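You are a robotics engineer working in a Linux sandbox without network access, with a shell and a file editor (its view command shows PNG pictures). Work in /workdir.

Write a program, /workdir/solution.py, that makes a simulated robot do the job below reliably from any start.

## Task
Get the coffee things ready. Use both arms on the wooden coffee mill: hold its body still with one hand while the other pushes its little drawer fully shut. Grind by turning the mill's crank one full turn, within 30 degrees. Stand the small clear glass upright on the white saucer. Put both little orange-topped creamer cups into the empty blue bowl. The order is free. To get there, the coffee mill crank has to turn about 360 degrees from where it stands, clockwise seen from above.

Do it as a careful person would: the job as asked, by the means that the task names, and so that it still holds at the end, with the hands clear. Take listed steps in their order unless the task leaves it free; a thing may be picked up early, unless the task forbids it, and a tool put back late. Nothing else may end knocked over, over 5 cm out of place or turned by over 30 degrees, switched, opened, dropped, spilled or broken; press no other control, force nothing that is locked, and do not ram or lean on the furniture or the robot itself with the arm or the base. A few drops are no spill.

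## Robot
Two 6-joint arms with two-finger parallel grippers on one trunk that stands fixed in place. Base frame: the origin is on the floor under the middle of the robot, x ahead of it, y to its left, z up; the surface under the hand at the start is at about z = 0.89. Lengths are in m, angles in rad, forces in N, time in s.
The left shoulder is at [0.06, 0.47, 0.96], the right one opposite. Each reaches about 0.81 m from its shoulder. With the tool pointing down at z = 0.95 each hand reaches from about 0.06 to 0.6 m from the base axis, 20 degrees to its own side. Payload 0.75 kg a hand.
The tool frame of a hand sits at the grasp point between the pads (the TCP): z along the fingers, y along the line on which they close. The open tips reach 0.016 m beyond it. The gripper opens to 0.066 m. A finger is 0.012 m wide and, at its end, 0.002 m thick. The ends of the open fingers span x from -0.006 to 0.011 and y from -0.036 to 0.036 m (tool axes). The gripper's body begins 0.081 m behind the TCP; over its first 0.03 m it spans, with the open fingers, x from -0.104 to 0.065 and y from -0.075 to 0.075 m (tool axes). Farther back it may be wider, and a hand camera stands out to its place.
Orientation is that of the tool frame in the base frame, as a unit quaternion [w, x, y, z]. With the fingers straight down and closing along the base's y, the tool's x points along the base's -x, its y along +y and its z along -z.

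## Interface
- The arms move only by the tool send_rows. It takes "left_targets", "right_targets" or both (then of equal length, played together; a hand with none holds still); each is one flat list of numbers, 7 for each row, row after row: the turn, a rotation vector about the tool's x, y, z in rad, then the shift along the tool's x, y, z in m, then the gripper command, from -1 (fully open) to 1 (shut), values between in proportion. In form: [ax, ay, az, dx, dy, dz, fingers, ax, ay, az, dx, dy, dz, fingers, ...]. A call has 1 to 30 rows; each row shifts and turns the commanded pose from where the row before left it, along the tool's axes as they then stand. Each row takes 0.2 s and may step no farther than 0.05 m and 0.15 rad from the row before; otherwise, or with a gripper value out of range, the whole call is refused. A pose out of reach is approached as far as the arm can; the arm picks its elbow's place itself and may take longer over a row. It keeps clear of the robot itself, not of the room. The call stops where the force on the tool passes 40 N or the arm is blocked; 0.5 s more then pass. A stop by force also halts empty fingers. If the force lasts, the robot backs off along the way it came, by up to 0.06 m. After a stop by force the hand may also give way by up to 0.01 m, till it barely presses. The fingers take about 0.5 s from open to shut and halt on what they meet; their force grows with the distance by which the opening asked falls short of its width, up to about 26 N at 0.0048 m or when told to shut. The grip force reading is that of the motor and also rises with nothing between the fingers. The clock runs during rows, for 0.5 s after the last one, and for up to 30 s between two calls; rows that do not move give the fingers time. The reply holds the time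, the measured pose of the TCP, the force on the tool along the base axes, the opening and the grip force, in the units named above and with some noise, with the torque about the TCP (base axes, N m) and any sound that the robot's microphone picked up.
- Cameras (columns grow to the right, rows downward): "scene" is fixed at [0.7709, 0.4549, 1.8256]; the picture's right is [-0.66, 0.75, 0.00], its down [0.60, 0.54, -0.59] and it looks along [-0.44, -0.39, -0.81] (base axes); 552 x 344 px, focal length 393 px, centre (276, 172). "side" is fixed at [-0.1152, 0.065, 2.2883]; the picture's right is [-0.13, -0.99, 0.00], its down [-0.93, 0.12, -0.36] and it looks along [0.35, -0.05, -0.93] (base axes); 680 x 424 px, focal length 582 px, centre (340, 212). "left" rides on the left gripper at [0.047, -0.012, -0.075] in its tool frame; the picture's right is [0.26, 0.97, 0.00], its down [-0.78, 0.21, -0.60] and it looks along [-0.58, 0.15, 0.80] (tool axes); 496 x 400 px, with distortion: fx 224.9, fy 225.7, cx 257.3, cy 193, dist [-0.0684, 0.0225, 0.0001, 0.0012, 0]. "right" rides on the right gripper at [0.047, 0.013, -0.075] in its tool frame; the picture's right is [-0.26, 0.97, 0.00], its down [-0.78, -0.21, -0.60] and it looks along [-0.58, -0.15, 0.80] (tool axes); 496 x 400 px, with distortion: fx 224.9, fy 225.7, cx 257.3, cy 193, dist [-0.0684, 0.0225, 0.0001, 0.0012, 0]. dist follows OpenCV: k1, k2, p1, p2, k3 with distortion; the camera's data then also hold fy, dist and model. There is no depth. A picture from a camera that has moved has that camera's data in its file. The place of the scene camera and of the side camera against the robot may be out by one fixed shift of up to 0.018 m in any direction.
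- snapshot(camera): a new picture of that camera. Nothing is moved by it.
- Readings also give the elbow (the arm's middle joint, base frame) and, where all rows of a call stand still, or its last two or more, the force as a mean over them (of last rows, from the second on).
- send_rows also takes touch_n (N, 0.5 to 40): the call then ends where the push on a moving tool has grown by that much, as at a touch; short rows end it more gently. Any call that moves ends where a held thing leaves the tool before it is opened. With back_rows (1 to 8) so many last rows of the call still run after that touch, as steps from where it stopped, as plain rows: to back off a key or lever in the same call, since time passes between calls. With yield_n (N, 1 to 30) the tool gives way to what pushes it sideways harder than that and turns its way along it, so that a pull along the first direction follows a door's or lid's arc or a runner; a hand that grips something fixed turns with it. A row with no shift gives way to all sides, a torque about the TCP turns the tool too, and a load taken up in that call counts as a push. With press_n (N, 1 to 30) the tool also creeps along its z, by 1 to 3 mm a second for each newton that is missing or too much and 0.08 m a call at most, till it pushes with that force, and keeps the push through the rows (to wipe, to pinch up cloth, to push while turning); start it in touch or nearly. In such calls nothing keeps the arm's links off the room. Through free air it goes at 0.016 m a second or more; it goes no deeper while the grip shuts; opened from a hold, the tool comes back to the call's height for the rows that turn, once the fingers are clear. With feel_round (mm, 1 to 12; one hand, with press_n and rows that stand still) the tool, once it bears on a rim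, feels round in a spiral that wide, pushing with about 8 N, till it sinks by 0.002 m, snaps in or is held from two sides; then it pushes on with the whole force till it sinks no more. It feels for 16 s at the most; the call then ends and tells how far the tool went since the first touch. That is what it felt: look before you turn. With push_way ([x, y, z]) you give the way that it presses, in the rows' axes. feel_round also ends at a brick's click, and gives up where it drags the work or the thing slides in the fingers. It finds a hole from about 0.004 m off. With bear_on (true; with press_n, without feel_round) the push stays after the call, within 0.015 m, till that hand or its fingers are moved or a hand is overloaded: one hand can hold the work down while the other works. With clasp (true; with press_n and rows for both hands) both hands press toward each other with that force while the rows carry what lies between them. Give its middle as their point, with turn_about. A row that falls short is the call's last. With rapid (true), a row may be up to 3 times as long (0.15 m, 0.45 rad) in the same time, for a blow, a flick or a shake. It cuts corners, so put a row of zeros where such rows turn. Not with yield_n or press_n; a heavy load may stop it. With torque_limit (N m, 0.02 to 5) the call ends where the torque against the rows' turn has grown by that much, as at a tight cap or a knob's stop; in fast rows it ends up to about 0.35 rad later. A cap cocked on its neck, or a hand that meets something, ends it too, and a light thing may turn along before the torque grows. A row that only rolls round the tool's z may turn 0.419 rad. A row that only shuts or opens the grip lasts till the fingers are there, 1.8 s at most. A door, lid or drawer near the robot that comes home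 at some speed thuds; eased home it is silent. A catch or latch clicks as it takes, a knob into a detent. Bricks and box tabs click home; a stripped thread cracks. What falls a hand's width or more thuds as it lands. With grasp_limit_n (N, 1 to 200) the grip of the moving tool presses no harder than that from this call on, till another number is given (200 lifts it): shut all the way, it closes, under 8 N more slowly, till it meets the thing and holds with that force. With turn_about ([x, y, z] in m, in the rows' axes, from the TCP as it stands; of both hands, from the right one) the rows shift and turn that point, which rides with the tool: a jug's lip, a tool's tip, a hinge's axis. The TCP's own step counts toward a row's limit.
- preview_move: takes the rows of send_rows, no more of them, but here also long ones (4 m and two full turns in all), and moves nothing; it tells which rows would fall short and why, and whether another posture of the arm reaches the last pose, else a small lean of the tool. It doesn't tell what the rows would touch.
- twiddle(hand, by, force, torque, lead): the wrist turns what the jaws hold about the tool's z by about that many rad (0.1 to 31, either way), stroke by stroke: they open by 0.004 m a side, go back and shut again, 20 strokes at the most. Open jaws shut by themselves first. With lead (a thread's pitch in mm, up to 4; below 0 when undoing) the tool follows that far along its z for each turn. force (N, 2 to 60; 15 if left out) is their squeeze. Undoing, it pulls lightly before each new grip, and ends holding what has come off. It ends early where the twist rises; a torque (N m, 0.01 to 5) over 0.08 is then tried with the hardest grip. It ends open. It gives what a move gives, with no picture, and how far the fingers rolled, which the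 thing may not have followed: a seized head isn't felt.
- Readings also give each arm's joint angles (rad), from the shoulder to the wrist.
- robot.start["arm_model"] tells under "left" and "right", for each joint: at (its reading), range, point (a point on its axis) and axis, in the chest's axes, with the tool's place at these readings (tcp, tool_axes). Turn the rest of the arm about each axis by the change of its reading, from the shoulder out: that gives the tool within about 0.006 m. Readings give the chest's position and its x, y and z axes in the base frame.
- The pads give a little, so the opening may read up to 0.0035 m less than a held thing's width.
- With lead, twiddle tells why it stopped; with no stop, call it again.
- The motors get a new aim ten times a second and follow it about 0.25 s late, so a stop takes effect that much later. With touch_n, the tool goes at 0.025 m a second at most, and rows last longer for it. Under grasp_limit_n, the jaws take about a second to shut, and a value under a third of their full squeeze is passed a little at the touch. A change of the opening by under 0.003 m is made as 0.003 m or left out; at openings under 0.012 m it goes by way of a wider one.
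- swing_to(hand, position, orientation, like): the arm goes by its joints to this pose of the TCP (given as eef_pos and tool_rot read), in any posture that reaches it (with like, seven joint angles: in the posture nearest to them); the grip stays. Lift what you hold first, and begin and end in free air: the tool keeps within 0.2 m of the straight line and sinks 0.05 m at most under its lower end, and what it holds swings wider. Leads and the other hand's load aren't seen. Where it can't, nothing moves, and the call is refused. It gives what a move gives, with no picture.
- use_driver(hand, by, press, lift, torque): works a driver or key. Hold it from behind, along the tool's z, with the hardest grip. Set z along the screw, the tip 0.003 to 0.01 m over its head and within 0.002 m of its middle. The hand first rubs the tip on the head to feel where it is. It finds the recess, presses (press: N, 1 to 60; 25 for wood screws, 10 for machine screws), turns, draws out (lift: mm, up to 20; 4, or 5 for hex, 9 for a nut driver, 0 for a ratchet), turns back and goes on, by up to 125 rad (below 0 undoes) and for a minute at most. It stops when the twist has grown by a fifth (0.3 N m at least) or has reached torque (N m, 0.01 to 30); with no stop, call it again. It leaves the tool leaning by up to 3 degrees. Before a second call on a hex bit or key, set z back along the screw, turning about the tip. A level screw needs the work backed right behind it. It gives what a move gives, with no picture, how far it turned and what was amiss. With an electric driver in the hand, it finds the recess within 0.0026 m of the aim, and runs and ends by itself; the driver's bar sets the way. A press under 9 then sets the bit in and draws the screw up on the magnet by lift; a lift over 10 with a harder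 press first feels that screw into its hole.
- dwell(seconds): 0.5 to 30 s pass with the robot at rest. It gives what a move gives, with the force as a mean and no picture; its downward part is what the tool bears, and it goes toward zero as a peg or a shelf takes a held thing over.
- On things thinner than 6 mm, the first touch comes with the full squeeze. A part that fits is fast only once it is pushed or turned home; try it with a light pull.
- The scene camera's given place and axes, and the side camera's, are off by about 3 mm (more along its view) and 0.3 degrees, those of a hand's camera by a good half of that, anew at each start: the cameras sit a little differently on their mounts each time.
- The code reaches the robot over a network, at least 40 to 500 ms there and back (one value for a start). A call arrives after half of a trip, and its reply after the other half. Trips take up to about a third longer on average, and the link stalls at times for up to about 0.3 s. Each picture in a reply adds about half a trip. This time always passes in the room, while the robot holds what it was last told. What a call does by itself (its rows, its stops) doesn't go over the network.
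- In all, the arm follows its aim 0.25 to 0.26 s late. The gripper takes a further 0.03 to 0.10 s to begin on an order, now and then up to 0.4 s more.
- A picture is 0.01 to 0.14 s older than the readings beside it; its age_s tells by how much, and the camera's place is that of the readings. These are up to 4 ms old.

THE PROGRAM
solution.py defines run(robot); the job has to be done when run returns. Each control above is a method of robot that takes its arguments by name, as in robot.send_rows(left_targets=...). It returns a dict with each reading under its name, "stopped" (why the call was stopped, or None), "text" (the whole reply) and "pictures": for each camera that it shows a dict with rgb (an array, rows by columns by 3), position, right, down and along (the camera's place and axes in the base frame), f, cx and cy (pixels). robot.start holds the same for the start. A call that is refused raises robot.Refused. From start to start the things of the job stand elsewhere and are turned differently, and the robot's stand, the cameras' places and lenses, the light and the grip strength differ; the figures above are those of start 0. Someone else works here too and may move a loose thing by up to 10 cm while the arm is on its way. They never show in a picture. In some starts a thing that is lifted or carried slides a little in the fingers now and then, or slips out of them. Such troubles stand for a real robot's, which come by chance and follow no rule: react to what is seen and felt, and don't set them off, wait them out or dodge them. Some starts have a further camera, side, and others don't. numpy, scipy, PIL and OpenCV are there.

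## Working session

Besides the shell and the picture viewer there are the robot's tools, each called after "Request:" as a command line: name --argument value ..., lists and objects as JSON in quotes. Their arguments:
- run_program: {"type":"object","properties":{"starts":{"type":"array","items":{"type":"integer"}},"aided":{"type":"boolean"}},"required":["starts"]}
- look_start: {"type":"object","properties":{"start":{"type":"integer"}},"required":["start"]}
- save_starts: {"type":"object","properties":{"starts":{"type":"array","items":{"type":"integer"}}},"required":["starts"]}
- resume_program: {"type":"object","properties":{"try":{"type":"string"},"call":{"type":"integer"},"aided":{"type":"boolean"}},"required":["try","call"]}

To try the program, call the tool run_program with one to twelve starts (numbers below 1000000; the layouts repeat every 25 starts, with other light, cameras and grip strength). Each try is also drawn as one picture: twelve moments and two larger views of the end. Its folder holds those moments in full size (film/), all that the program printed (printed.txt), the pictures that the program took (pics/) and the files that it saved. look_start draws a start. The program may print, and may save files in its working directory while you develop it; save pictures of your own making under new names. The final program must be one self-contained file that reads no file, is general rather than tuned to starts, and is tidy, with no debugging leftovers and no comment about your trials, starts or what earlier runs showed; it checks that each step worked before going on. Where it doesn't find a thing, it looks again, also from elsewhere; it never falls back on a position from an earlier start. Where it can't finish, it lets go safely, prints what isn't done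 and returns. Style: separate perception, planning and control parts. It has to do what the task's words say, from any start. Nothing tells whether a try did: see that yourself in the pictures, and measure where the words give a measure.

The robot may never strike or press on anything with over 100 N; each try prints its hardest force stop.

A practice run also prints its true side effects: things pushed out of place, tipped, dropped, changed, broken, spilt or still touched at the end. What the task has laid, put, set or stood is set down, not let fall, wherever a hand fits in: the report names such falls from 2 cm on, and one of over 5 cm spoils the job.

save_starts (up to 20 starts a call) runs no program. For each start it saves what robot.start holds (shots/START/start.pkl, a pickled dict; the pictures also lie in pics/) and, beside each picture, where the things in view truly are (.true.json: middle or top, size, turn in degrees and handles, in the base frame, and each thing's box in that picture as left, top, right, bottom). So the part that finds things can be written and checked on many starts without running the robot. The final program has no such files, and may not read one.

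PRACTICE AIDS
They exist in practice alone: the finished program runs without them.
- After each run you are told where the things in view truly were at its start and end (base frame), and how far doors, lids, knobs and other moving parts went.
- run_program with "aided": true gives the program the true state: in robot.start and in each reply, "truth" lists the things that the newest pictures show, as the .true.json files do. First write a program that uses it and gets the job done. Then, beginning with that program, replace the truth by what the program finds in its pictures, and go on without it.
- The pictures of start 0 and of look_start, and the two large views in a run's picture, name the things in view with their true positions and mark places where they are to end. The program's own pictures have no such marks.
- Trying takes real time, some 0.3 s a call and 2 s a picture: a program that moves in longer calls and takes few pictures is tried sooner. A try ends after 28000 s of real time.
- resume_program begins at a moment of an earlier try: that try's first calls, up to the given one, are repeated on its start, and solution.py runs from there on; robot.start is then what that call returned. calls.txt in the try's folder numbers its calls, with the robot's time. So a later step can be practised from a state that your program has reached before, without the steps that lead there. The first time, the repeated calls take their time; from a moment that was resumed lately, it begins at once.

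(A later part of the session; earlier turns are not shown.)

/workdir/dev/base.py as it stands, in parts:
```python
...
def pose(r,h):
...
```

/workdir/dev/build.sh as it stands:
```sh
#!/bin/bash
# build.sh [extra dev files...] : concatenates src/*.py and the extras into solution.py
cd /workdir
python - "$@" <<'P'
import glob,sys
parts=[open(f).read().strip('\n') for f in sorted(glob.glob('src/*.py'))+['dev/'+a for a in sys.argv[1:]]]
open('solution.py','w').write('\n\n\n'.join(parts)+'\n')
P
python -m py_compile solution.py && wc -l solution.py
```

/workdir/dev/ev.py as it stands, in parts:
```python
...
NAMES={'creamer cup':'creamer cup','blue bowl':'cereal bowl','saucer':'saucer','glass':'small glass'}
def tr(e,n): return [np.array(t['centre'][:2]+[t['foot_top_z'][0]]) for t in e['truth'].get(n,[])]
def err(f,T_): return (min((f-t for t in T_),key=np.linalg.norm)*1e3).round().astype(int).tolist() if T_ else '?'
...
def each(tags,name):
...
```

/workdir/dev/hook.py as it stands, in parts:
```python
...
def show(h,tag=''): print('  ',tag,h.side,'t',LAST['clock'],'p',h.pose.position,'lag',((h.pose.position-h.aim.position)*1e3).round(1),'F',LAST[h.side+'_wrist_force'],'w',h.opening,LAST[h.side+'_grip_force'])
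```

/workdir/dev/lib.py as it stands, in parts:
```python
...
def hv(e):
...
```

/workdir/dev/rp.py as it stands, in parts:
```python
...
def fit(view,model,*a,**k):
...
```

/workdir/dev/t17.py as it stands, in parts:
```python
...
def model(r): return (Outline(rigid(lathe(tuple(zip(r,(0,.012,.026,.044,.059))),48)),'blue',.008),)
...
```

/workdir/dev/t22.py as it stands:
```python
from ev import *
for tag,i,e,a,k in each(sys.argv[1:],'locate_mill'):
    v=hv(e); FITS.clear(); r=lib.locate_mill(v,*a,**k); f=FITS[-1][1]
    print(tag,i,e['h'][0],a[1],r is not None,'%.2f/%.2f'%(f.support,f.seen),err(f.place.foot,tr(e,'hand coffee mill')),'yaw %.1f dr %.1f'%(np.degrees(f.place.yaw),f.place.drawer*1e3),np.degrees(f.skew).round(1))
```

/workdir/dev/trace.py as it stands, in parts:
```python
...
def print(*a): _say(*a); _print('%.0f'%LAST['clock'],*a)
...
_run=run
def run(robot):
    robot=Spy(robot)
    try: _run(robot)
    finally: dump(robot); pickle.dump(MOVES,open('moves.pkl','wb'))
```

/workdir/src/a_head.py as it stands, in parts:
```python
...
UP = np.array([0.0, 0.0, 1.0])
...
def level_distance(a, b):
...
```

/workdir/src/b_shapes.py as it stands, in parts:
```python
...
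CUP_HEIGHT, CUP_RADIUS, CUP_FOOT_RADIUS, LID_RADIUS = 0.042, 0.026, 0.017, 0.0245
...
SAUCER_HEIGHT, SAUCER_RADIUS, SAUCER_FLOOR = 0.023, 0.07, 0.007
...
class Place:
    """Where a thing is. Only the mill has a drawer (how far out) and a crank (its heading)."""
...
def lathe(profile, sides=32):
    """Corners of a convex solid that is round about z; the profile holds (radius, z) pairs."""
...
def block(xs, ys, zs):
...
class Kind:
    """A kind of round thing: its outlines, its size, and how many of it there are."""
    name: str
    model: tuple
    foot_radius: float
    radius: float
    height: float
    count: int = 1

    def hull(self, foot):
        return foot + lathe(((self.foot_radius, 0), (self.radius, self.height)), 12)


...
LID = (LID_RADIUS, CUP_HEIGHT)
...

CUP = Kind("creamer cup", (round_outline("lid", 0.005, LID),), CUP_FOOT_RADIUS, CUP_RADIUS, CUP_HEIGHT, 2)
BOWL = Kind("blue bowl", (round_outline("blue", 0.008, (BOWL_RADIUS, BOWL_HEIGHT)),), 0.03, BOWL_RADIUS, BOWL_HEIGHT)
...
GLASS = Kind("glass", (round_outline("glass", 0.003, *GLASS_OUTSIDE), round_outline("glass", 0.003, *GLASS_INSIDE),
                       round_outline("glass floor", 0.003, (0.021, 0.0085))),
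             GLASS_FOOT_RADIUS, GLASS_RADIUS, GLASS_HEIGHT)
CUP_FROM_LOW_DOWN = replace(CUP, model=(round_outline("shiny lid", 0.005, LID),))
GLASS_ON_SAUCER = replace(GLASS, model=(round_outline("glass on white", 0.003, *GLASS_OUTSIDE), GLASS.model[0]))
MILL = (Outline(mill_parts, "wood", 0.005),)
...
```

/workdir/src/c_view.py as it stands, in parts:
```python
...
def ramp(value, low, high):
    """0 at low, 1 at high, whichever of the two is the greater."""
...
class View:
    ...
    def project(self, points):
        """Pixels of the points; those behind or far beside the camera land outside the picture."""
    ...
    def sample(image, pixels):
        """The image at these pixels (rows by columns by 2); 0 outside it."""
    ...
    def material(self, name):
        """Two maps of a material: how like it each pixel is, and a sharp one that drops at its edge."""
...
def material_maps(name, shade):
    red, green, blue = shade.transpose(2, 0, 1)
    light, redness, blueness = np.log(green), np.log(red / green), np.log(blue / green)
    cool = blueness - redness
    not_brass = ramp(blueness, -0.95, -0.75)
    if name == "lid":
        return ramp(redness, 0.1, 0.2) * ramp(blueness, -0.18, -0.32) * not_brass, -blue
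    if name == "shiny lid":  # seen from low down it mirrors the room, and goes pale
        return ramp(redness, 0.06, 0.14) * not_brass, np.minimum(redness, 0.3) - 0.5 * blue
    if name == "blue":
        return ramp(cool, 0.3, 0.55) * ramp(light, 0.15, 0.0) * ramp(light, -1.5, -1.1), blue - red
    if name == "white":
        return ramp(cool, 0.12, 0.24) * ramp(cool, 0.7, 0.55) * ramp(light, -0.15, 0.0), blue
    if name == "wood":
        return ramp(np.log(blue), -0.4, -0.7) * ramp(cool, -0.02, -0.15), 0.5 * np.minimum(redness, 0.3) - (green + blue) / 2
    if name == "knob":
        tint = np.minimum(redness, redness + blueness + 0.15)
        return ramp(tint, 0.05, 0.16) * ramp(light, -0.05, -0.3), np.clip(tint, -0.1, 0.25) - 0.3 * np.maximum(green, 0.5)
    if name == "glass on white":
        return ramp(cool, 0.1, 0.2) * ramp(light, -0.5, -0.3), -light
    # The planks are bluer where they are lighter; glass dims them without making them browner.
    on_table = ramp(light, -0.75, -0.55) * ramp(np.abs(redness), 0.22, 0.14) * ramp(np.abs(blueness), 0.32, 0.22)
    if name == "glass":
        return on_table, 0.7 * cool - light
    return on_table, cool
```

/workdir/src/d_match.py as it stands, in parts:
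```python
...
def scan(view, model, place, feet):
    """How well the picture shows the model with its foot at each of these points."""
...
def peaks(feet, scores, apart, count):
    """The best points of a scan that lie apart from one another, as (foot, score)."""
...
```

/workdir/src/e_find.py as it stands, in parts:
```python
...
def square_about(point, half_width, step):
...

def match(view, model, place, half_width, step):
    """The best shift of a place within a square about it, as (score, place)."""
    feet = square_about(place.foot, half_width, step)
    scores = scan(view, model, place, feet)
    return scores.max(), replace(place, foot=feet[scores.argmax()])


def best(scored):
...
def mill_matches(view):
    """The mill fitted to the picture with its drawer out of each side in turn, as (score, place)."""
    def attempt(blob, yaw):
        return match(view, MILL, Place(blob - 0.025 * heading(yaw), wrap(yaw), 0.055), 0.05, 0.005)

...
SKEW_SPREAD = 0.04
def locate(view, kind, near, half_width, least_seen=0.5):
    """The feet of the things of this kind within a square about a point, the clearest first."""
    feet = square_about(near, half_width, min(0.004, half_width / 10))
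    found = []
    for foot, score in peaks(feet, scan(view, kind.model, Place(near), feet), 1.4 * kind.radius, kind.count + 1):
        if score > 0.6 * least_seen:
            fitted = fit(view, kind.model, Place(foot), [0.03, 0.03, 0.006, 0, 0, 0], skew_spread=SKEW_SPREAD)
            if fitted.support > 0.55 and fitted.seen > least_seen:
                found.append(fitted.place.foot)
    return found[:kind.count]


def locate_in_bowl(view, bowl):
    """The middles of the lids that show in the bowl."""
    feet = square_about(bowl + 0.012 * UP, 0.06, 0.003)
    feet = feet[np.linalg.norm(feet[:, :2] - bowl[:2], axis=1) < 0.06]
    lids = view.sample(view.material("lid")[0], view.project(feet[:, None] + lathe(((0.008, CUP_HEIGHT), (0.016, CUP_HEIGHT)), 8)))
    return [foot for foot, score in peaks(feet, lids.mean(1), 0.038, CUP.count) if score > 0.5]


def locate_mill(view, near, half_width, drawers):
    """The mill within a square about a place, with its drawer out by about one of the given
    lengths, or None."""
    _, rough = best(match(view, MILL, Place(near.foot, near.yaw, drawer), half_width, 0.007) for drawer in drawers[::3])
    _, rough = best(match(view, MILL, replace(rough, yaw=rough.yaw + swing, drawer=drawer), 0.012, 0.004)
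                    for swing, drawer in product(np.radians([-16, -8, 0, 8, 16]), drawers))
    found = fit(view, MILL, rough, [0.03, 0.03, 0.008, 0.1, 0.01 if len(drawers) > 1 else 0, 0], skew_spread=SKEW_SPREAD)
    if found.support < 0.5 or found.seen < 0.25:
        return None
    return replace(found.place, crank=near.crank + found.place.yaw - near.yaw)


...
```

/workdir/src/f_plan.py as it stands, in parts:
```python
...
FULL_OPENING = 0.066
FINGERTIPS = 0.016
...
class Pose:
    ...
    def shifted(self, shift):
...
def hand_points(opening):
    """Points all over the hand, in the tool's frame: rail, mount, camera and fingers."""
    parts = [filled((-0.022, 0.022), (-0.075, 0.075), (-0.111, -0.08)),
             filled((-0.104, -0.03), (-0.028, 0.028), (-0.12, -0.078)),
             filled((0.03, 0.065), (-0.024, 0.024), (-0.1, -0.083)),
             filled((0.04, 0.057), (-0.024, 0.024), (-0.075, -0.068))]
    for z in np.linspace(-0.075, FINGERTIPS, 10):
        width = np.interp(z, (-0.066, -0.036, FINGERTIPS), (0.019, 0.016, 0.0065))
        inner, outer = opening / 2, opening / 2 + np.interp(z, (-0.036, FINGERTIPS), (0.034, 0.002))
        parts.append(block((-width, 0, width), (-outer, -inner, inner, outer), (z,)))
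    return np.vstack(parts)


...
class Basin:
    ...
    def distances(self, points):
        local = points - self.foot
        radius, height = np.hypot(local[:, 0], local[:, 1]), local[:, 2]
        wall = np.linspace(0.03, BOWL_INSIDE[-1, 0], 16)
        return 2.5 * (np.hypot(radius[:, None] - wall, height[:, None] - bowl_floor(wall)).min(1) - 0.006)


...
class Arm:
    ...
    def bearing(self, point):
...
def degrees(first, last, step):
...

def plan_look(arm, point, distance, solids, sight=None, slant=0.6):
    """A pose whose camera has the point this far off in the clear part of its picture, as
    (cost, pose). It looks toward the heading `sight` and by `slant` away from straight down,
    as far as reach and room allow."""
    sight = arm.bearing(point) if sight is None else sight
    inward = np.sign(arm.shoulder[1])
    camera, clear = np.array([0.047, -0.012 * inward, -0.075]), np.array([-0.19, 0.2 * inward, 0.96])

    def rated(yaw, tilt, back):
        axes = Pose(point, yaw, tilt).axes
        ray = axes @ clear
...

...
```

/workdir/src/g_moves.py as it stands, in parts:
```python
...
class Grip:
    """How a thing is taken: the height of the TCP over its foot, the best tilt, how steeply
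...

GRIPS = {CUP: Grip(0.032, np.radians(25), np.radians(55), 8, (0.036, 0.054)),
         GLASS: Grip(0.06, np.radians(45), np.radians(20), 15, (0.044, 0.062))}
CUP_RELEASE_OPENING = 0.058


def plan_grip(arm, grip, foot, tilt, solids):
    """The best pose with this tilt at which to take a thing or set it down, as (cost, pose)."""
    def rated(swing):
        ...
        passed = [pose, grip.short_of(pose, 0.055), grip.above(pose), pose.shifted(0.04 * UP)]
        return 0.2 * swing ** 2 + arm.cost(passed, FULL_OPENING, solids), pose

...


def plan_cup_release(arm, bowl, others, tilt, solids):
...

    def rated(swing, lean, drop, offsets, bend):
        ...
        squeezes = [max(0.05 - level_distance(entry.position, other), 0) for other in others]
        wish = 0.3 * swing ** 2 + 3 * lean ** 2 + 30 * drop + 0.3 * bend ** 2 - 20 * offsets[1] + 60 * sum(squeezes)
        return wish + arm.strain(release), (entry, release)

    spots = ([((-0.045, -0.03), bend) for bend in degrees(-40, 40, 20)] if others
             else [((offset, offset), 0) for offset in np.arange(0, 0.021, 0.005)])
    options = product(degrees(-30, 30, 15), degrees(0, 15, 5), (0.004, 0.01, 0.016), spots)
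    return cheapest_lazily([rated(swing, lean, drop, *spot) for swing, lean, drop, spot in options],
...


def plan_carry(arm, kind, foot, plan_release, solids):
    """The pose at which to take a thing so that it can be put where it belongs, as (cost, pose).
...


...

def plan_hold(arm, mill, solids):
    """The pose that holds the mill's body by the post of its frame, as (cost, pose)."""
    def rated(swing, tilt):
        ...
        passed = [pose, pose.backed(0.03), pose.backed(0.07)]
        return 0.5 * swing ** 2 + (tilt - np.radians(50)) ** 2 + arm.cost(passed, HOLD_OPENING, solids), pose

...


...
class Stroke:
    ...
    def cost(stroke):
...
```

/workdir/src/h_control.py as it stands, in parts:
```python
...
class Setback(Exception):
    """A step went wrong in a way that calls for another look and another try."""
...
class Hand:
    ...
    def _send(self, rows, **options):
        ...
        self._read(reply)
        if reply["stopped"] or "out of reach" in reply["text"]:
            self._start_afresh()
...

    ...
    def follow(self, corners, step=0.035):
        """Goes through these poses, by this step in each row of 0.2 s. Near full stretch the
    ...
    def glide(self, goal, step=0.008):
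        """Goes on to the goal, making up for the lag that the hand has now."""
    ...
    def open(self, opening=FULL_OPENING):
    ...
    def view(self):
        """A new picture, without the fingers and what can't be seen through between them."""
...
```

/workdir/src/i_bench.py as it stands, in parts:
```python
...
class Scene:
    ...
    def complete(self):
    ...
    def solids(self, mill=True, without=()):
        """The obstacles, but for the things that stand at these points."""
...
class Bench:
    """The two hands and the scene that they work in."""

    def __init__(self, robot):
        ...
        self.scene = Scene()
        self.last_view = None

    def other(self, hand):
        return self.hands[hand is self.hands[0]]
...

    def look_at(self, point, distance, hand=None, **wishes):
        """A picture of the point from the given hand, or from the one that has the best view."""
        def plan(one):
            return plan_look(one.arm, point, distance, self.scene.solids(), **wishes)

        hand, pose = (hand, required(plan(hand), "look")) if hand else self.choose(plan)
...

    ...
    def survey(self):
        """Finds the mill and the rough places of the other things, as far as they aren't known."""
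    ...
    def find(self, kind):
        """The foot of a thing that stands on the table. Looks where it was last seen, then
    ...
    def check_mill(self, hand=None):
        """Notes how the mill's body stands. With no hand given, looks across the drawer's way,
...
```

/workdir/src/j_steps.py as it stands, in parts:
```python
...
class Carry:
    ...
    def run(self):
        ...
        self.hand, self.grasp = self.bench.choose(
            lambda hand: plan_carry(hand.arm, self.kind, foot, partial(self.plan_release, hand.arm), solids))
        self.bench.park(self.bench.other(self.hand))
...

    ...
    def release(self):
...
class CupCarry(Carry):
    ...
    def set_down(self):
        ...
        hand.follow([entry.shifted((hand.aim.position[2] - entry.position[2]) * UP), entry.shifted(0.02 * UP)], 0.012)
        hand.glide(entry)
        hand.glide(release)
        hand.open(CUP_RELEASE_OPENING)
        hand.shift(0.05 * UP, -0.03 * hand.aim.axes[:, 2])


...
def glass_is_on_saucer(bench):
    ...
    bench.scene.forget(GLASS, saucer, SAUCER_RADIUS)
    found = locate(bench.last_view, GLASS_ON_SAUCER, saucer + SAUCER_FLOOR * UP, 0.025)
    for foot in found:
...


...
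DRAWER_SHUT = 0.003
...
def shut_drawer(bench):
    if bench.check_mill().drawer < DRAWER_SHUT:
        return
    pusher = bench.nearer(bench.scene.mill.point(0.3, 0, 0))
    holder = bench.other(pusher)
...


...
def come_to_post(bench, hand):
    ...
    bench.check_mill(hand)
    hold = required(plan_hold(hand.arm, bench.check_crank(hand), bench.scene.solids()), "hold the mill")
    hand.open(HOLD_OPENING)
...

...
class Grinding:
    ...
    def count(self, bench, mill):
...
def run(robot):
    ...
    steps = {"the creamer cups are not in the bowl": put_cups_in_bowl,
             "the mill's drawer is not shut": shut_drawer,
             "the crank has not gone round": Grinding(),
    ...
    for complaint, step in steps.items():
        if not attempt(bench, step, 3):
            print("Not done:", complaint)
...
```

```bash
cd /workdir && cat > dev/sub.py <<'E'
def sub(f,a,b):
    f='/workdir/src/'+[n for n in __import__('os').listdir('/workdir/src') if n.startswith(f+'_')][0]
    s=open(f).read(); assert s.count(a)==1,(f,s.count(a),a); open(f,'w').write(s.replace(a,b))
def between(f,a,b,new):
    f='/workdir/src/'+[n for n in __import__('os').listdir('/workdir/src') if n.startswith(f+'_')][0]
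    s=open(f).read(); i=s.index(a); j=s.index(b,i) if b else len(s); open(f,'w').write(s[:i]+new+s[j:])
E
cd dev && python - <<'E'
from sub import *
sub('c','not_brass = ramp(blueness, -0.95, -0.75)','dull = ramp(blueness, -0.8, -0.62)  # brass and fruit are of a purer orange than the lids')
sub('c','ramp(blueness, -0.18, -0.32) * not_brass','ramp(blueness, -0.18, -0.32) * dull')
sub('c','ramp(redness, 0.06, 0.14) * not_brass','ramp(redness, 0.06, 0.14) * dull')
sub('c','''    if name == "blue":''','''    if name == "lid on blue":
        return ramp(cool, 0.05, -0.08), -cool
    if name == "blue":''')
sub('e','''            if fitted.support > 0.55 and fitted.seen > least_seen:''','''            if fitted.support > 0.55 and fitted.seen > least_seen and np.linalg.norm(fitted.skew) < 3.5 * SKEW_SPREAD:''')
between('e','def locate_in_bowl','def locate_mill','''def locate_in_bowl(view, bowl):
    """The feet of the cups whose lids show in the bowl."""
    feet = square_about(bowl + 0.012 * UP, 0.05, 0.003)
    feet = feet[np.linalg.norm(feet[:, :2] - bowl[:2], axis=1) < 0.05]
    lid = lathe(((0.008, CUP_HEIGHT), (0.016, CUP_HEIGHT)), 8)
    shares = view.sample(view.material("lid on blue")[0], view.project(feet[:, None] + lid)).mean(1)
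    return [foot for foot, share in peaks(feet, shares, 0.038, CUP.count) if share > 0.5]


''')
sub('e','''def match(view, model, place, half_width, step):
    """The best shift of a place within a square about it, as (score, place)."""
    feet = square_about(place.foot, half_width, step)
''','''def match(view, model, place, half_width, step, rises=(0,)):
    """The best shift of a place within a square about it, as (score, place)."""
    feet = np.vstack([square_about(place.foot + rise * UP, half_width, step) for rise in rises])
''')
between('e','    _, rough = best(match(view, MILL, Place(near.foot','    if found.support','''    _, rough = best(match(view, MILL, Place(near.foot, near.yaw, drawer), half_width, 0.007) for drawer in drawers[::3])
    rises = (0,) if len(drawers) > 1 else np.linspace(-0.015, 0.015, 7)
    _, rough = best(match(view, MILL, replace(rough, yaw=rough.yaw + swing, drawer=drawer), 0.012, 0.004, rises)
                    for swing, drawer in product(np.radians([-16, -8, 0, 8, 16]), drawers))
    found = fit(view, MILL, rough, [0.03, 0.03, 0.008, 0.1, 0.01 if len(drawers) > 1 else 0, 0], skew_spread=SKEW_SPREAD)
''')
sub('f','''        inner, outer = opening / 2, opening / 2 + np.interp(z, (-0.036, FINGERTIPS), (0.034, 0.002))
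        parts.append(block((-width, 0, width), (-outer, -inner, inner, outer), (z,)))''','''        across = opening / 2 + np.linspace(0, np.interp(z, (-0.036, FINGERTIPS), (0.034, 0.002)), 4)
        parts.append(block((-width, width), (*across, *-across), (z,)))''')
sub('f','for z in np.linspace(-0.075, FINGERTIPS, 10):','for z in np.linspace(-0.075, FINGERTIPS, 8):')
sub('h','''        if reply["stopped"] or "out of reach" in reply["text"]:''','''        fell_short = "out of reach" in reply["text"] and "short by 0.0 m" not in reply["text"]
        if reply["stopped"] or fell_short:''')
sub('j','''GLASS_ON_SAUCER, saucer + SAUCER_FLOOR * UP, 0.025)''','''GLASS_ON_SAUCER, saucer + SAUCER_FLOOR * UP, 0.025, least_seen=0.3)''')
E
cat > t24.py <<'E'
from ev import *
for tag,i,e,a,k in each(sys.argv[1:],'locate_in_bowl'):
    v=hv(e); bowl=a[0]
    feet = square_about(bowl + 0.012 * UP, 0.05, 0.003); feet = feet[np.linalg.norm(feet[:, :2] - bowl[:2], axis=1) < 0.05]
    lid = lathe(((0.008, CUP_HEIGHT), (0.016, CUP_HEIGHT)), 8)
    sh = v.sample(v.material("lid on blue")[0], v.project(feet[:, None] + lid)).mean(1)
    b=tr(e,'cereal bowl')[0]
    print(tag,i,[(((f-bowl)[:2]*1e3).round().tolist(),round(float(s),2)) for f,s in peaks(feet,sh,.038,3)],'true',[((c-b)*1e3).round().tolist() for c in tr(e,'creamer cup') if level_distance(c,b)<.08])
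E
python t24.py 13_0 15_0 16_0 16_3 16_6 16_9; python t22.py 15_0 15_3 16_0 16_3 16_6 16_9 | grep " 0.015 "; python t23.py 16_3 16_6 16_9 | awk '$4>50'; cat t15.py
```

```text
13_0 2 [([1.0, -47.0], 0.09)] true []
13_0 7 [([1.0, -11.0], 1.0), ([28.0, 16.0], 0.2), ([-14.0, -47.0], 0.12)] true [[8.0, -5.0, 6.0]]
13_0 12 [([1.0, -11.0], 1.0), ([28.0, 16.0], 0.17), ([40.0, -23.0], 0.12)] true [[8.0, -5.0, 6.0]]
15_0 2 [] true []
15_0 7 [([4.0, -11.0], 1.0), ([31.0, 16.0], 0.14), ([40.0, -26.0], 0.12)] true [[13.0, -5.0, 6.0]]
15_0 12 [([-41.0, 10.0], 1.0), ([7.0, -8.0], 1.0), ([-8.0, 31.0], 0.34)] true [[-25.0, 11.0, 6.0], [16.0, -7.0, 5.0]]
16_0 2 [] true []
16_0 7 [([4.0, -11.0], 1.0), ([19.0, 25.0], 0.12), ([43.0, -20.0], 0.12)] true [[12.0, -5.0, 6.0]]
16_0 12 [([-41.0, 10.0], 1.0), ([7.0, -8.0], 1.0), ([-8.0, 31.0], 0.38)] true [[-25.0, 11.0, 6.0], [16.0, -7.0, 5.0]]
16_3 2 [([-47.0, -17.0], 0.12), ([-29.0, 40.0], 0.06)] true []
16_3 7 [([19.0, -11.0], 1.0), ([46.0, 16.0], 0.34), ([-47.0, -17.0], 0.12)] true [[14.0, -5.0, 6.0]]
16_3 12 [([4.0, -29.0], 0.2), ([-47.0, -17.0], 0.12), ([-29.0, 40.0], 0.06)] true [[3.0, 0.0, 48.0], [15.0, -5.0, 6.0]]
16_3 15 [([7.0, -29.0], 0.23), ([-47.0, -17.0], 0.12), ([-29.0, 40.0], 0.06)] true [[3.0, 0.0, 48.0], [15.0, -5.0, 6.0]]
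16_3 18 [([7.0, -29.0], 0.22), ([-47.0, -17.0], 0.12), ([-29.0, 40.0], 0.06)] true [[3.0, 0.0, 48.0], [15.0, -5.0, 6.0]]
16_6 2 [] true []
16_6 7 [([-2.0, 4.0], 1.0), ([37.0, 7.0], 0.14), ([19.0, -29.0], 0.12)] true [[8.0, 3.0, 6.0]]
16_6 12 [([-5.0, 16.0], 0.33), ([46.0, -17.0], 0.2), ([-2.0, -23.0], 0.15)] true [[7.0, 1.0, 48.0], [9.0, 2.0, 6.0]]
16_6 15 [([46.0, -17.0], 0.33), ([4.0, 31.0], 0.31), ([-5.0, -8.0], 0.23)] true [[7.0, 1.0, 48.0], [9.0, 2.0, 6.0]]
16_6 18 [([-5.0, 16.0], 0.35), ([46.0, -17.0], 0.28), ([-11.0, -29.0], 0.12)] true [[7.0, 1.0, 48.0], [9.0, 2.0, 6.0]]
16_9 2 [] true []
16_9 7 [([-2.0, -8.0], 1.0), ([13.0, 28.0], 0.12), ([34.0, -23.0], 0.08)] true [[8.0, -6.0, 6.0]]
16_9 12 [([-20.0, -23.0], 0.26), ([43.0, -23.0], 0.16), ([10.0, 10.0], 0.05)] true [[4.0, -3.0, 48.0], [8.0, -8.0, 6.0]]
16_9 15 [([-8.0, -20.0], 0.26), ([43.0, -23.0], 0.12), ([7.0, 31.0], 0.04)] true [[4.0, -3.0, 48.0], [8.0, -8.0, 6.0]]
16_9 18 [([-17.0, -26.0], 0.28), ([46.0, -17.0], 0.13), ([10.0, 22.0], 0.05)] true [[4.0, -3.0, 48.0], [8.0, -8.0, 6.0]]
15_0 16 r 0.015 True 0.64/0.44 [6, -2, 1] yaw 118.9 dr 59.7 [-1.2  1.   0.2]
15_0 20 r 0.015 True 0.66/0.43 [6, -2, 0] yaw 119.3 dr 59.2 [-1.7  1.1  0.2]
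15_0 24 r 0.015 True 0.65/0.44 [8, -1, 0] yaw 118.2 dr 58.9 [-1.7  1.  -0.9]
15_3 23 r 0.015 True 0.82/0.33 [-3, 11, -9] yaw 118.4 dr 59.6 [ 1.4 -0.3 -0. ]
15_3 24 l 0.015 True 0.71/0.59 [-3, -1, 2] yaw 118.8 dr 59.6 [-0.4  4.2 -0.1]
16_0 16 r 0.015 True 0.64/0.44 [6, -2, -1] yaw 118.8 dr 59.3 [-2.   0.8  0.3]
16_0 17 l 0.015 True 0.64/0.71 [8, 1, 2] yaw 121.2 dr 59.3 [ 1.7 -0.7 -0.1]
16_3 23 r 0.015 True 0.80/0.34 [-3, 11, -9] yaw 118.5 dr 59.2 [ 1.3 -0.3 -0.1]
16_3 27 r 0.015 True 0.78/0.33 [-3, 11, -8] yaw 118.3 dr 59.6 [ 1.4 -0.4 -0.1]
16_3 31 r 0.015 True 0.78/0.33 [-3, 11, -8] yaw 118.4 dr 59.4 [ 1.4 -0.3 -0.1]
16_6 23 r 0.015 True 0.75/0.50 [7, -2, 14] yaw 119.2 dr 58.9 [-2.6 -0.2  0.2]
16_6 27 r 0.015 True 0.77/0.50 [7, -2, 14] yaw 119.2 dr 59.2 [-2.7 -0.2  0.2]
16_6 31 r 0.015 True 0.75/0.51 [7, -2, 13] yaw 119.2 dr 59.2 [-2.7 -0.2  0.2]
16_9 23 r 0.015 True 0.85/0.44 [-2, -1, 2] yaw 120.1 dr 58.7 [0.5 0.1 0.1]
16_9 24 l 0.015 True 0.67/0.86 [3, 0, 1] yaw 120.9 dr 58.7 [ 0.7 -1.5 -0.1]
16_6 16 0.12 675 0.85 skew 9.8 slant 38 ['L-0.07 r0.00 b-0.02', 'L-0.27 r0.29 b-1.01']
16_6 17 0.12 619 0.89 skew 11.8 slant 44 ['L-0.00 r-0.01 b0.01', 'L-0.31 r0.31 b-0.97']
16_6 17 0.12 667 0.84 skew 11.0 slant 41 ['L-0.04 r0.01 b-0.02', 'L-0.27 r0.30 b-0.98']
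16_6 19 0.12 607 0.82 skew 10.0 slant 44 ['L0.00 r-0.00 b0.01', 'L-0.35 r0.34 b-0.99']
16_6 19 0.12 664 0.82 skew 11.2 slant 41 ['L-0.02 r-0.00 b-0.00', 'L-0.28 r0.30 b-0.98']
16_9 16 0.12 677 0.77 skew 4.5 slant 63 ['L-0.01 r-0.00 b0.01', 'L-0.73 r0.45 b-0.91']
16_9 16 0.12 724 0.88 skew 3.9 slant 63 ['L-0.08 r0.04 b-0.07', 'L-0.81 r0.47 b-0.92']
16_9 16 0.12 701 0.71 skew 6.8 slant 40 ['L-0.00 r0.01 b-0.00', 'L-0.28 r0.28 b-0.85']
16_9 17 0.12 562 0.78 skew 6.4 slant 67 ['L-0.35 r0.08 b-0.14', 'L-1.43 r0.41 b-0.43']
16_9 17 0.12 664 0.70 skew 4.2 slant 58 ['L-0.21 r0.05 b-0.08', 'L-1.22 r0.60 b-0.75']
16_9 19 0.12 747 0.74 skew 4.7 slant 64 ['L0.04 r0.00 b0.02', 'L-0.61 r0.40 b-0.72']
16_9 19 0.12 701 0.68 skew 4.4 slant 62 ['L0.07 r-0.02 b0.06', 'L-0.32 r0.28 b-0.55']
16_9 19 0.12 674 0.84 skew 6.2 slant 63 ['L0.14 r-0.06 b0.12', 'L-0.58 r0.40 b-0.83']
from lib import *
dg=lambda a:int(round(np.degrees(wrap(a))))
for i in (eval(sys.argv[1]) if len(sys.argv)>1 else range(25)):
    s,th=load(i); L,R=Arm(s,'left'),Arm(s,'right'); t0=time.time()
    m=Place(T(th,'hand coffee mill')[0],np.radians(120),.06,np.radians(210)); bowl=T(th,'cereal bowl')[0]; sau=T(th,'saucer')[0]; gl=T(th,'small glass')[0]; cups=T(th,'creamer cup')
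    st=lambda a,p:'%.3f'%np.linalg.norm(a.to_wrist(p))
    M=mill_solids(m)+crank_solids(m); out='%2d '%i; others=[]
    for k,c in enumerate(cups):
        base=[TABLE,pillar(GLASS,gl),pillar(SAUCER,sau)]+M+([pillar(CUP,cups[1])] if k==0 else [])
        rel=lambda t:plan_cup_release(L,bowl,others,t,base)
        cost,p=plan_carry(L,CUP,c,rel,base+[pillar(BOWL,bowl)])
        if p is None: out+='cup NONE '; continue
        c2,(e,q)=rel(p.tilt); d=q.position-bowl
        out+='cup %.1f t%d>%d y%d off %.0f z%.0f gap%.0f %s| '%(cost,dg(p.tilt),dg(q.tilt),dg(p.yaw-L.bearing(c)),d@heading(q.yaw)*1e3,d[2]*1e3,1e3*min(L.gaps(u,hand_points(.058),[Basin(bowl)])[0] for u in (e,q,q.shifted(.02*UP)))/2.5+6,st(L,q)); others=[q.position]
    base=[TABLE,pillar(BOWL,bowl)]+M
    cost,p=plan_carry(R,GLASS,gl,lambda t:plan_grip(R,GRIPS[GLASS],sau+.007*UP,t,base),base+[pillar(SAUCER,sau)])
    out+='glass %.1f '%cost+('t%d y%d %s| '%(dg(p.tilt),dg(p.yaw-R.bearing(gl)),st(R,p)) if p else '')
    base=[TABLE,pillar(BOWL,bowl),pillar(GLASS,gl),pillar(SAUCER,sau)]
    cost,p=plan_hold(R,m,base+M); out+='hold %.1f '%cost+('t%d y%d %s| '%(dg(p.tilt),dg(p.yaw),st(R,p)) if p else '')
    cost,p=plan_push(L,m,base+crank_solids(m)); out+='push %.1f '%cost+('%d t%d %s'%(dg(p[0]),dg(p[1]),st(L,push_pose(m,0,*p))) if p else '')
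    print(out,'%.1fs'%(time.time()-t0))
```

```bash
cd /workdir/dev && python - <<'E'
from sub import *
sub('e','lid = lathe(((0.008, CUP_HEIGHT), (0.016, CUP_HEIGHT)), 8)','lid = lathe([(radius, CUP_HEIGHT) for radius in (0.008, 0.017, 0.023)], 10)')
sub('g','''(0.004, 0.01, 0.016), spots)''','''(0.004, 0.01, 0.015, 0.02), spots)''')
sub('g','Grip(0.032,','Grip(0.034,')
sub('g','CUP_RELEASE_OPENING = 0.058','CUP_RELEASE_OPENING = 0.056')
E
cat > t25.py <<'E'
from ev import *
R={}
for tag,i,e,a,k in each(sys.argv[1:],'locate'):
    v=hv(e); kind,near,hw=a; feet = square_about(near, hw, min(0.004, hw / 10))
    key=(kind.name,kind.model[0].material,hw,k.get('least_seen'))
    for foot,score in peaks(feet, scan(v, kind.model, Place(near), feet), 1.4 * kind.radius, kind.count + 1):
        if score<.15: continue
        f=fit(v, kind.model, Place(foot), [0.03, 0.03, 0.006, 0, 0, 0], skew_spread=SKEW_SPREAD)
        Tt=tr(e,NAMES[kind.name]); d=np.linalg.norm(err(f.place.foot,Tt)) if Tt else 999
        R.setdefault(key,[]).append((d<25,round(float(score),2),round(f.support,2),round(f.seen,2),round(float(np.degrees(np.linalg.norm(f.skew)))),f'{tag}:{i}'))
for key,L in R.items():
    print(key); t=[x[1:] for x in L if x[0]]; f=[x[1:] for x in L if not x[0]]
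    print('  true',len(t),'by score',sorted(t)[:3],'by support',sorted(t,key=lambda x:x[1])[:3]); print('  false',len(f),sorted(f)[::-1][:4],sorted(f,key=lambda x:-x[1])[:3])
E
python t25.py 15_0 15_3 16_0 16_3 16_6 16_9 & python t15.py "(0,3,6,7,9,11,16,17,22,23,24)" > o1.txt; wait; cat o1.txt
```

```text
('blue bowl', 'blue', 0.12, None)
  true 26 by score [(0.82, 0.78, 0.77, 2, '15_0:11'), (0.82, 0.79, 0.8, 2, '15_0:6'), (0.87, 0.88, 1.0, 1, '16_6:12')] by support [(0.82, 0.78, 0.77, 2, '15_0:11'), (0.82, 0.79, 0.8, 2, '15_0:6'), (0.93, 0.81, 0.93, 3, '16_3:12')]
  false 10 [(0.25, 0.16, 0.95, 4, '16_3:7'), (0.25, 0.12, 0.79, 1, '15_0:12'), (0.24, 0.14, 0.77, 0, '16_0:12'), (0.23, 0.14, 0.74, 0, '15_0:7')] [(0.19, 0.21, 0.82, 2, '16_3:18'), (0.19, 0.2, 0.82, 2, '16_3:15'), (0.25, 0.16, 0.95, 4, '16_3:7')]
('creamer cup', 'lid', 0.12, None)
  true 19 by score [(0.24, 1.0, 1.0, 2, '15_0:3'), (0.24, 1.0, 1.0, 2, '16_0:3'), (1.0, 1.0, 1.0, 0, '16_9:3')] by support [(1.0, 1.0, 1.0, 2, '15_0:3'), (0.24, 1.0, 1.0, 2, '15_0:3'), (1.0, 1.0, 1.0, 2, '15_0:8')]
  false 35 [(0.91, 0.78, 1.0, 6, '16_9:17'), (0.76, 0.37, 1.0, 6, '16_9:3'), (0.7, 0.0, 0.0, 0, '16_9:17'), (0.67, 0.43, 1.0, 11, '15_3:3')] [(0.53, 0.89, 0.73, 12, '16_6:17'), (0.5, 0.88, 1.0, 4, '16_9:16'), (0.24, 0.86, 1.0, 12, '16_3:16')]
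('creamer cup', 'shiny lid', 0.025, None)
  true 28 by score [(0.17, 0.2, 1.0, 2, '16_0:4'), (0.21, 1.0, 1.0, 4, '15_3:11'), (0.64, 0.72, 1.0, 2, '16_9:10')] by support [(0.17, 0.2, 1.0, 2, '16_0:4'), (0.64, 0.72, 1.0, 2, '16_9:10'), (0.74, 0.81, 1.0, 1, '16_9:5')]
  false 4 [(0.21, 0.19, 1.0, 3, '15_0:4'), (0.18, 0.0, 0.0, 0, '16_9:4'), (0.16, 0.59, 1.0, 6, '16_6:5'), (0.15, 0.36, 0.97, 9, '16_0:5')] [(0.16, 0.59, 1.0, 6, '16_6:5'), (0.15, 0.36, 0.97, 9, '16_0:5'), (0.21, 0.19, 1.0, 3, '15_0:4')]
('saucer', 'white', 0.12, None)
  true 20 by score [(0.88, 0.97, 0.71, 2, '15_0:63'), (0.98, 1.0, 1.0, 3, '16_6:55'), (0.99, 1.0, 0.98, 3, '16_3:58')] by support [(0.88, 0.97, 0.71, 2, '15_0:63'), (1.0, 1.0, 0.87, 2, '15_0:59'), (1.0, 1.0, 0.98, 2, '15_0:64')]
  false 1 [(0.17, 0.16, 0.61, 1, '16_6:55')] [(0.17, 0.16, 0.61, 1, '16_6:55')]
('glass', 'glass', 0.12, None)
  true 8 by score [(0.73, 0.83, 1.0, 3, '15_0:60'), (0.74, 0.83, 1.0, 2, '16_0:39'), (0.8, 0.88, 1.0, 3, '16_3:54')] by support [(0.73, 0.83, 1.0, 3, '15_0:60'), (0.74, 0.83, 1.0, 2, '16_0:39'), (0.81, 0.86, 1.0, 3, '15_3:48')]
  false 57 [(0.59, 0.41, 0.81, 1, '16_3:85'), (0.5, 0.51, 0.95, 4, '16_9:53'), (0.49, 0.45, 0.95, 3, '16_9:69'), (0.48, 0.68, 0.25, 1, '16_9:45')] [(0.3, 0.86, 0.2, 1, '16_3:86'), (0.48, 0.68, 0.25, 1, '16_9:45'), (0.2, 0.63, 0.26, 1, '16_9:57')]
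('glass', 'glass', 0.025, None)
  true 16 by score [(0.67, 0.9, 0.9, 3, '15_3:55'), (0.68, 0.9, 0.89, 3, '15_3:49'), (0.68, 0.91, 0.9, 3, '15_3:43')] by support [(0.72, 0.83, 0.86, 2, '16_6:52'), (0.76, 0.88, 0.89, 3, '16_6:53'), (0.7, 0.89, 0.99, 3, '15_0:62')]
  false 2 [(0.19, 0.21, 0.69, 1, '15_3:49'), (0.17, 0.27, 0.73, 4, '15_3:55')] [(0.17, 0.27, 0.73, 4, '15_3:55'), (0.19, 0.21, 0.69, 1, '15_3:49')]
('glass', 'glass on white', 0.025, None)
  true 11 by score [(0.65, 0.87, 0.46, 1, '16_9:49'), (0.66, 0.85, 0.46, 1, '16_9:52'), (0.66, 0.87, 0.46, 1, '16_9:65')] by support [(0.76, 0.78, 0.74, 7, '15_0:67'), (0.74, 0.8, 0.76, 5, '15_0:64'), (0.76, 0.82, 0.75, 7, '15_0:81')]
  false 3 [(0.25, 0.24, 0.67, 6, '15_0:81'), (0.23, 0.27, 0.65, 1, '15_0:67'), (0.2, 0.26, 0.75, 5, '16_0:43')] [(0.23, 0.27, 0.65, 1, '15_0:67'), (0.2, 0.26, 0.75, 5, '16_0:43'), (0.25, 0.24, 0.67, 6, '15_0:81')]
('blue bowl', 'blue', 0.12, 0.2)
  true 8 by score [(0.5, 0.8, 0.77, 4, '16_3:6'), (0.53, 0.78, 0.78, 4, '16_3:11'), (0.6, 0.78, 1.0, 1, '16_6:11')] by support [(0.53, 0.78, 0.78, 4, '16_3:11'), (0.6, 0.78, 1.0, 1, '16_6:11'), (0.82, 0.79, 0.77, 2, '16_0:11')]
  false 4 [(0.25, 0.23, 0.99, 12, '16_3:6'), (0.21, 0.18, 1.0, 8, '16_3:11'), (0.16, 0.13, 0.5, 11, '16_6:6'), (0.15, 0.11, 0.4, 2, '16_6:11')] [(0.25, 0.23, 0.99, 12, '16_3:6'), (0.21, 0.18, 1.0, 8, '16_3:11'), (0.16, 0.13, 0.5, 11, '16_6:6')]
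('saucer', 'white', 0.12, 0.2)
  true 4 by score [(0.99, 0.99, 0.72, 2, '16_0:42'), (0.99, 1.0, 0.76, 1, '16_9:48'), (1.0, 0.99, 0.84, 3, '16_3:57')] by support [(0.99, 0.99, 0.72, 2, '16_0:42'), (1.0, 0.99, 0.84, 3, '16_3:57'), (1.0, 1.0, 0.77, 2, '16_6:54')]
  false 0 [] []
 0 cup -0.3 t22>27 y0 off 17 z51 gap15 0.528| cup 1.0 t15>15 y0 off -30 z65 gap14 0.532| glass 0.0 t38 y0 0.259| hold 1.0 t65 y112 0.563| push 0.0 0 t40 0.438 3.2s
 3 cup 1.8 t52>57 y-45 off -3 z61 gap8 0.573| cup 1.5 t38>52 y-15 off -39 z75 gap13 0.553| glass 0.0 t38 y0 0.340| hold 2.0 t70 y75 0.569| push 0.0 0 t45 0.469 4.5s
 6 cup 1.3 t45>55 y15 off -1 z61 gap9 0.571| cup 1.4 t38>48 y-15 off -36 z75 gap14 0.561| glass 0.0 t38 y0 0.369| hold 1.5 t75 y97 0.570| push 0.0 0 t45 0.431 5.1s
 7 cup 2.1 t45>60 y-30 off -4 z61 gap7 0.577| cup 1.6 t38>52 y-15 off -39 z75 gap13 0.564| glass 0.1 t38 y-30 0.241| hold 0.7 t50 y120 0.517| push 0.0 0 t40 0.482 3.6s
 9 cup 1.0 t38>52 y0 off 1 z61 gap11 0.570| cup 1.4 t38>48 y0 off -36 z75 gap14 0.551| glass 0.0 t38 y0 0.364| hold 1.8 t60 y82 0.569| push 0.1 0 t55 0.549 5.5s
11 cup 2.2 t45>60 y-15 off -4 z61 gap7 0.579| cup 1.6 t38>52 y-15 off -39 z75 gap13 0.566| glass 0.0 t38 y0 0.340| hold 1.6 t65 y90 0.567| push 0.0 0 t45 0.521 3.4s
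16 cup 1.4 t45>55 y-45 off -1 z61 gap9 0.568| cup 1.4 t38>48 y-15 off -36 z75 gap14 0.557| glass 0.0 t38 y0 0.283| hold 0.7 t55 y120 0.541| push 0.0 0 t40 0.448 5.7s
17 cup 2.0 t45>60 y-15 off -4 z61 gap7 0.573| cup 1.6 t38>52 y15 off -39 z75 gap13 0.560| glass 0.0 t38 y0 0.297| hold 1.0 t65 y112 0.560| push 0.0 0 t40 0.443 3.9s
22 cup 2.1 t45>60 y-45 off -4 z61 gap7 0.573| cup 1.7 t38>52 y30 off -39 z75 gap13 0.560| glass 0.0 t38 y0 0.369| hold 1.9 t70 y82 0.567| push 0.0 0 t45 0.449 3.8s
23 cup 1.7 t52>57 y15 off -3 z61 gap8 0.574| cup 1.6 t38>52 y-30 off -39 z75 gap13 0.555| glass 0.0 t38 y0 0.374| hold 1.3 t55 y97 0.564| push 0.0 0 t40 0.508 4.6s
24 cup 1.1 t38>52 y-45 off 1 z61 gap11 0.565| cup 1.4 t38>48 y-15 off -36 z75 gap14 0.546| glass 0.0 t38 y0 0.309| hold 1.0 t70 y112 0.564| push 0.0 0 t40 0.431 6.0s
```

```bash
cd /workdir/dev && python - <<'E'
from sub import *
sub('g','''(0.004, 0.01, 0.015, 0.02), spots)''','''(0.004, 0.01, 0.016), spots)''')
sub('g','30 * drop','45 * drop')
sub('f','.min(1) - 0.006)','.min(1) - 0.004)')
sub('b','''    """A kind of round thing: its outlines, its size, and how many of it there are."""''','''    """A kind of round thing: its outlines, its size, how many of it there are, and the share of
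    its outlines that a close look has to show."""''')
sub('b','''    count: int = 1
''','''    count: int = 1
    support: float = 0.6
''')
sub('b','CUP_RADIUS, CUP_HEIGHT, 2)','CUP_RADIUS, CUP_HEIGHT, 2, 0.92)')
sub('b','''0.005, LID),))
GLASS_ON''','''0.005, LID),), support=0.55)
GLASS_ON''')
sub('e','''            if fitted.support > 0.55 and fitted.seen > least_seen and np.linalg.norm(fitted.skew) < 3.5 * SKEW_SPREAD:''','''            likely = np.linalg.norm(fitted.skew) < 3.5 * SKEW_SPREAD
            if likely and fitted.support > kind.support and fitted.seen > least_seen:''')
# second cup: anywhere round the bowl
sub('g','degrees(-40, 40, 20)] if others','degrees(-180, 160, 20)] if others')
sub('g','0.3 * bend ** 2 - 20','0.3 * min(bend ** 2, 1) - 20')
sub('j','''        hand.glide(entry)
        hand.glide(release)
''','''        hand.glide(entry)
        if hand.pose.position[2] > entry.position[2] + 0.014:
            raise Setback("something in the bowl is in the way")
        hand.follow([hand.aim.shifted(release.position - entry.position)], 0.008)
''')
# variation on retries
sub('g','def plan_grip(arm, grip, foot, tilt, solids):','def plan_grip(arm, grip, foot, tilt, solids, bias=0.0):')
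sub('g','''return 0.2 * swing ** 2 + arm.cost(passed, FULL_OPENING''','''return 0.2 * (swing - 2 * bias) ** 2 + arm.cost(passed, FULL_OPENING''')
sub('g','def plan_carry(arm, kind, foot, plan_release, solids):','def plan_carry(arm, kind, foot, plan_release, solids, bias=0.0):')
sub('g','plan_grip(arm, grip, foot, tilt, solids)\n        if pose','plan_grip(arm, grip, foot, tilt, solids, bias)\n        if pose')
sub('g','def plan_hold(arm, mill, solids):','def plan_hold(arm, mill, solids, bias=0.0):')
sub('g','return 0.5 * swing ** 2 + (tilt - np.radians(50))','return 0.5 * (swing - bias) ** 2 + (tilt - np.radians(50))')
sub('j','partial(self.plan_release, hand.arm), solids))','partial(self.plan_release, hand.arm), solids, self.bench.bias))')
sub('j','bench.scene.solids()), "hold the mill")','bench.scene.solids(), bench.bias), "hold the mill")')
sub('i','''    """The two hands and the scene that they work in."""''','''    """The two hands and the scene that they work in. `bias` turns looks and grips a little to one
    side, so that a further try doesn't meet the same glare or the same hindrance."""''')
sub('i','''        self.last_view = None
''','''        self.last_view = None
        self.bias = 0.0
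''')
sub('i','''    def look_at(self, point, distance, hand=None, **wishes):
        """A picture of the point from the given hand, or from the one that has the best view."""
        def plan(one):
            return plan_look(one.arm, point, distance, self.scene.solids(), **wishes)
''','''    def look_at(self, point, distance, hand=None, sight=None, slant=0.6):
        """A picture of the point from the given hand, or from the one that has the best view."""
        def plan(one):
            toward = one.arm.bearing(point) + self.bias if sight is None else sight
            return plan_look(one.arm, point, distance, self.scene.solids(), toward, slant)
''')
sub('f','def plan_look(arm, point, distance, solids, sight=None, slant=0.6):','def plan_look(arm, point, distance, solids, sight, slant):')
sub('f','''    sight = arm.bearing(point) if sight is None else sight
''','')
between('j','def attempt(','def run(','''def attempt(bench, step):
    """Does a step, looking over the table anew after each setback. True if it is done."""
    for bench.bias in (0.0, 0.35, -0.35, 0.15):
        try:
            if not bench.scene.complete():
                bench.survey()
            step(bench)
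            return True
        except Setback as setback:
            print("Setback:", setback)
    return False


''')
sub('j','attempt(bench, step, 3)','attempt(bench, step)')
sub('j','''    if bench.check_mill().drawer < DRAWER_SHUT:
        return
''','''    if bench.check_mill().drawer < DRAWER_SHUT:
        return
''')
sub('j','''             "the mill's drawer is not shut": shut_drawer,''','''             "the glass is not to be seen": lambda bench: bench.find(GLASS),
             "the mill's drawer is not shut": shut_drawer,''')
E
python t15.py "(0,3,7,9,11,23)" | cut -c1-110; python t24.py 15_0 16_3 16_6 16_9 | grep -v "true \[\]" | cut -c1-150; cd ..; dev/build.sh hook.py trace.py
```

```text
 0 cup -0.2 t22>22 y0 off 20 z51 gap15 0.548| cup 1.0 t15>15 y0 off -30 z59 gap11 0.530| glass 0.0 t38 y0 0.25
 3 cup 1.9 t45>60 y-45 off 6 z47 gap5 0.574| cup 1.7 t45>50 y-30 off -33 z71 gap12 0.565| glass 0.0 t38 y0 0.3
 7 cup 2.0 t52>67 y-15 off -9 z45 gap5 0.565| cup 2.1 t38>52 y-15 off -39 z71 gap11 0.563| glass 0.1 t38 y-30 
 9 cup 1.3 t38>52 y0 off -4 z57 gap9 0.564| cup 1.6 t30>45 y0 off -39 z71 gap13 0.554| glass 0.0 t38 y0 0.364|
11 cup 2.1 t52>67 y-30 off -9 z45 gap5 0.567| cup 2.2 t38>52 y-15 off -39 z71 gap11 0.565| glass 0.0 t38 y0 0.
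23 cup 1.8 t45>60 y-30 off 6 z47 gap5 0.576| cup 1.8 t45>50 y-30 off -33 z71 gap12 0.566| glass 0.0 t38 y0 0.3
15_0 7 [([4.0, -11.0], 1.0), ([31.0, 16.0], 0.14), ([40.0, -26.0], 0.12)] true [[13.0, -5.0, 6.0]]
15_0 12 [([-41.0, 10.0], 1.0), ([7.0, -8.0], 1.0), ([-8.0, 31.0], 0.34)] true [[-25.0, 11.0, 6.0], [16.0, -7.0, 5.0]]
16_3 7 [([19.0, -11.0], 1.0), ([46.0, 16.0], 0.34), ([-47.0, -17.0], 0.12)] true [[14.0, -5.0, 6.0]]
16_3 12 [([4.0, -29.0], 0.2), ([-47.0, -17.0], 0.12), ([-29.0, 40.0], 0.06)] true [[3.0, 0.0, 48.0], [15.0, -5.0, 6.0]]
16_3 15 [([7.0, -29.0], 0.23), ([-47.0, -17.0], 0.12), ([-29.0, 40.0], 0.06)] true [[3.0, 0.0, 48.0], [15.0, -5.0, 6.0]]
16_3 18 [([7.0, -29.0], 0.22), ([-47.0, -17.0], 0.12), ([-29.0, 40.0], 0.06)] true [[3.0, 0.0, 48.0], [15.0, -5.0, 6.0]]
16_6 7 [([-2.0, 4.0], 1.0), ([37.0, 7.0], 0.14), ([19.0, -29.0], 0.12)] true [[8.0, 3.0, 6.0]]
16_6 12 [([-5.0, 16.0], 0.33), ([46.0, -17.0], 0.2), ([-2.0, -23.0], 0.15)] true [[7.0, 1.0, 48.0], [9.0, 2.0, 6.0]]
16_6 15 [([46.0, -17.0], 0.33), ([4.0, 31.0], 0.31), ([-5.0, -8.0], 0.23)] true [[7.0, 1.0, 48.0], [9.0, 2.0, 6.0]]
16_6 18 [([-5.0, 16.0], 0.35), ([46.0, -17.0], 0.28), ([-11.0, -29.0], 0.12)] true [[7.0, 1.0, 48.0], [9.0, 2.0, 6.0]]
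16_9 7 [([-2.0, -8.0], 1.0), ([13.0, 28.0], 0.12), ([34.0, -23.0], 0.08)] true [[8.0, -6.0, 6.0]]
16_9 12 [([-20.0, -23.0], 0.26), ([43.0, -23.0], 0.16), ([10.0, 10.0], 0.05)] true [[4.0, -3.0, 48.0], [8.0, -8.0, 6.0]]
16_9 15 [([-8.0, -20.0], 0.26), ([43.0, -23.0], 0.12), ([7.0, 31.0], 0.04)] true [[4.0, -3.0, 48.0], [8.0, -8.0, 6.0]]
16_9 18 [([-17.0, -26.0], 0.28), ([46.0, -17.0], 0.13), ([10.0, 22.0], 0.05)] true [[4.0, -3.0, 48.0], [8.0, -8.0, 6.0]]
1774 solution.py
```

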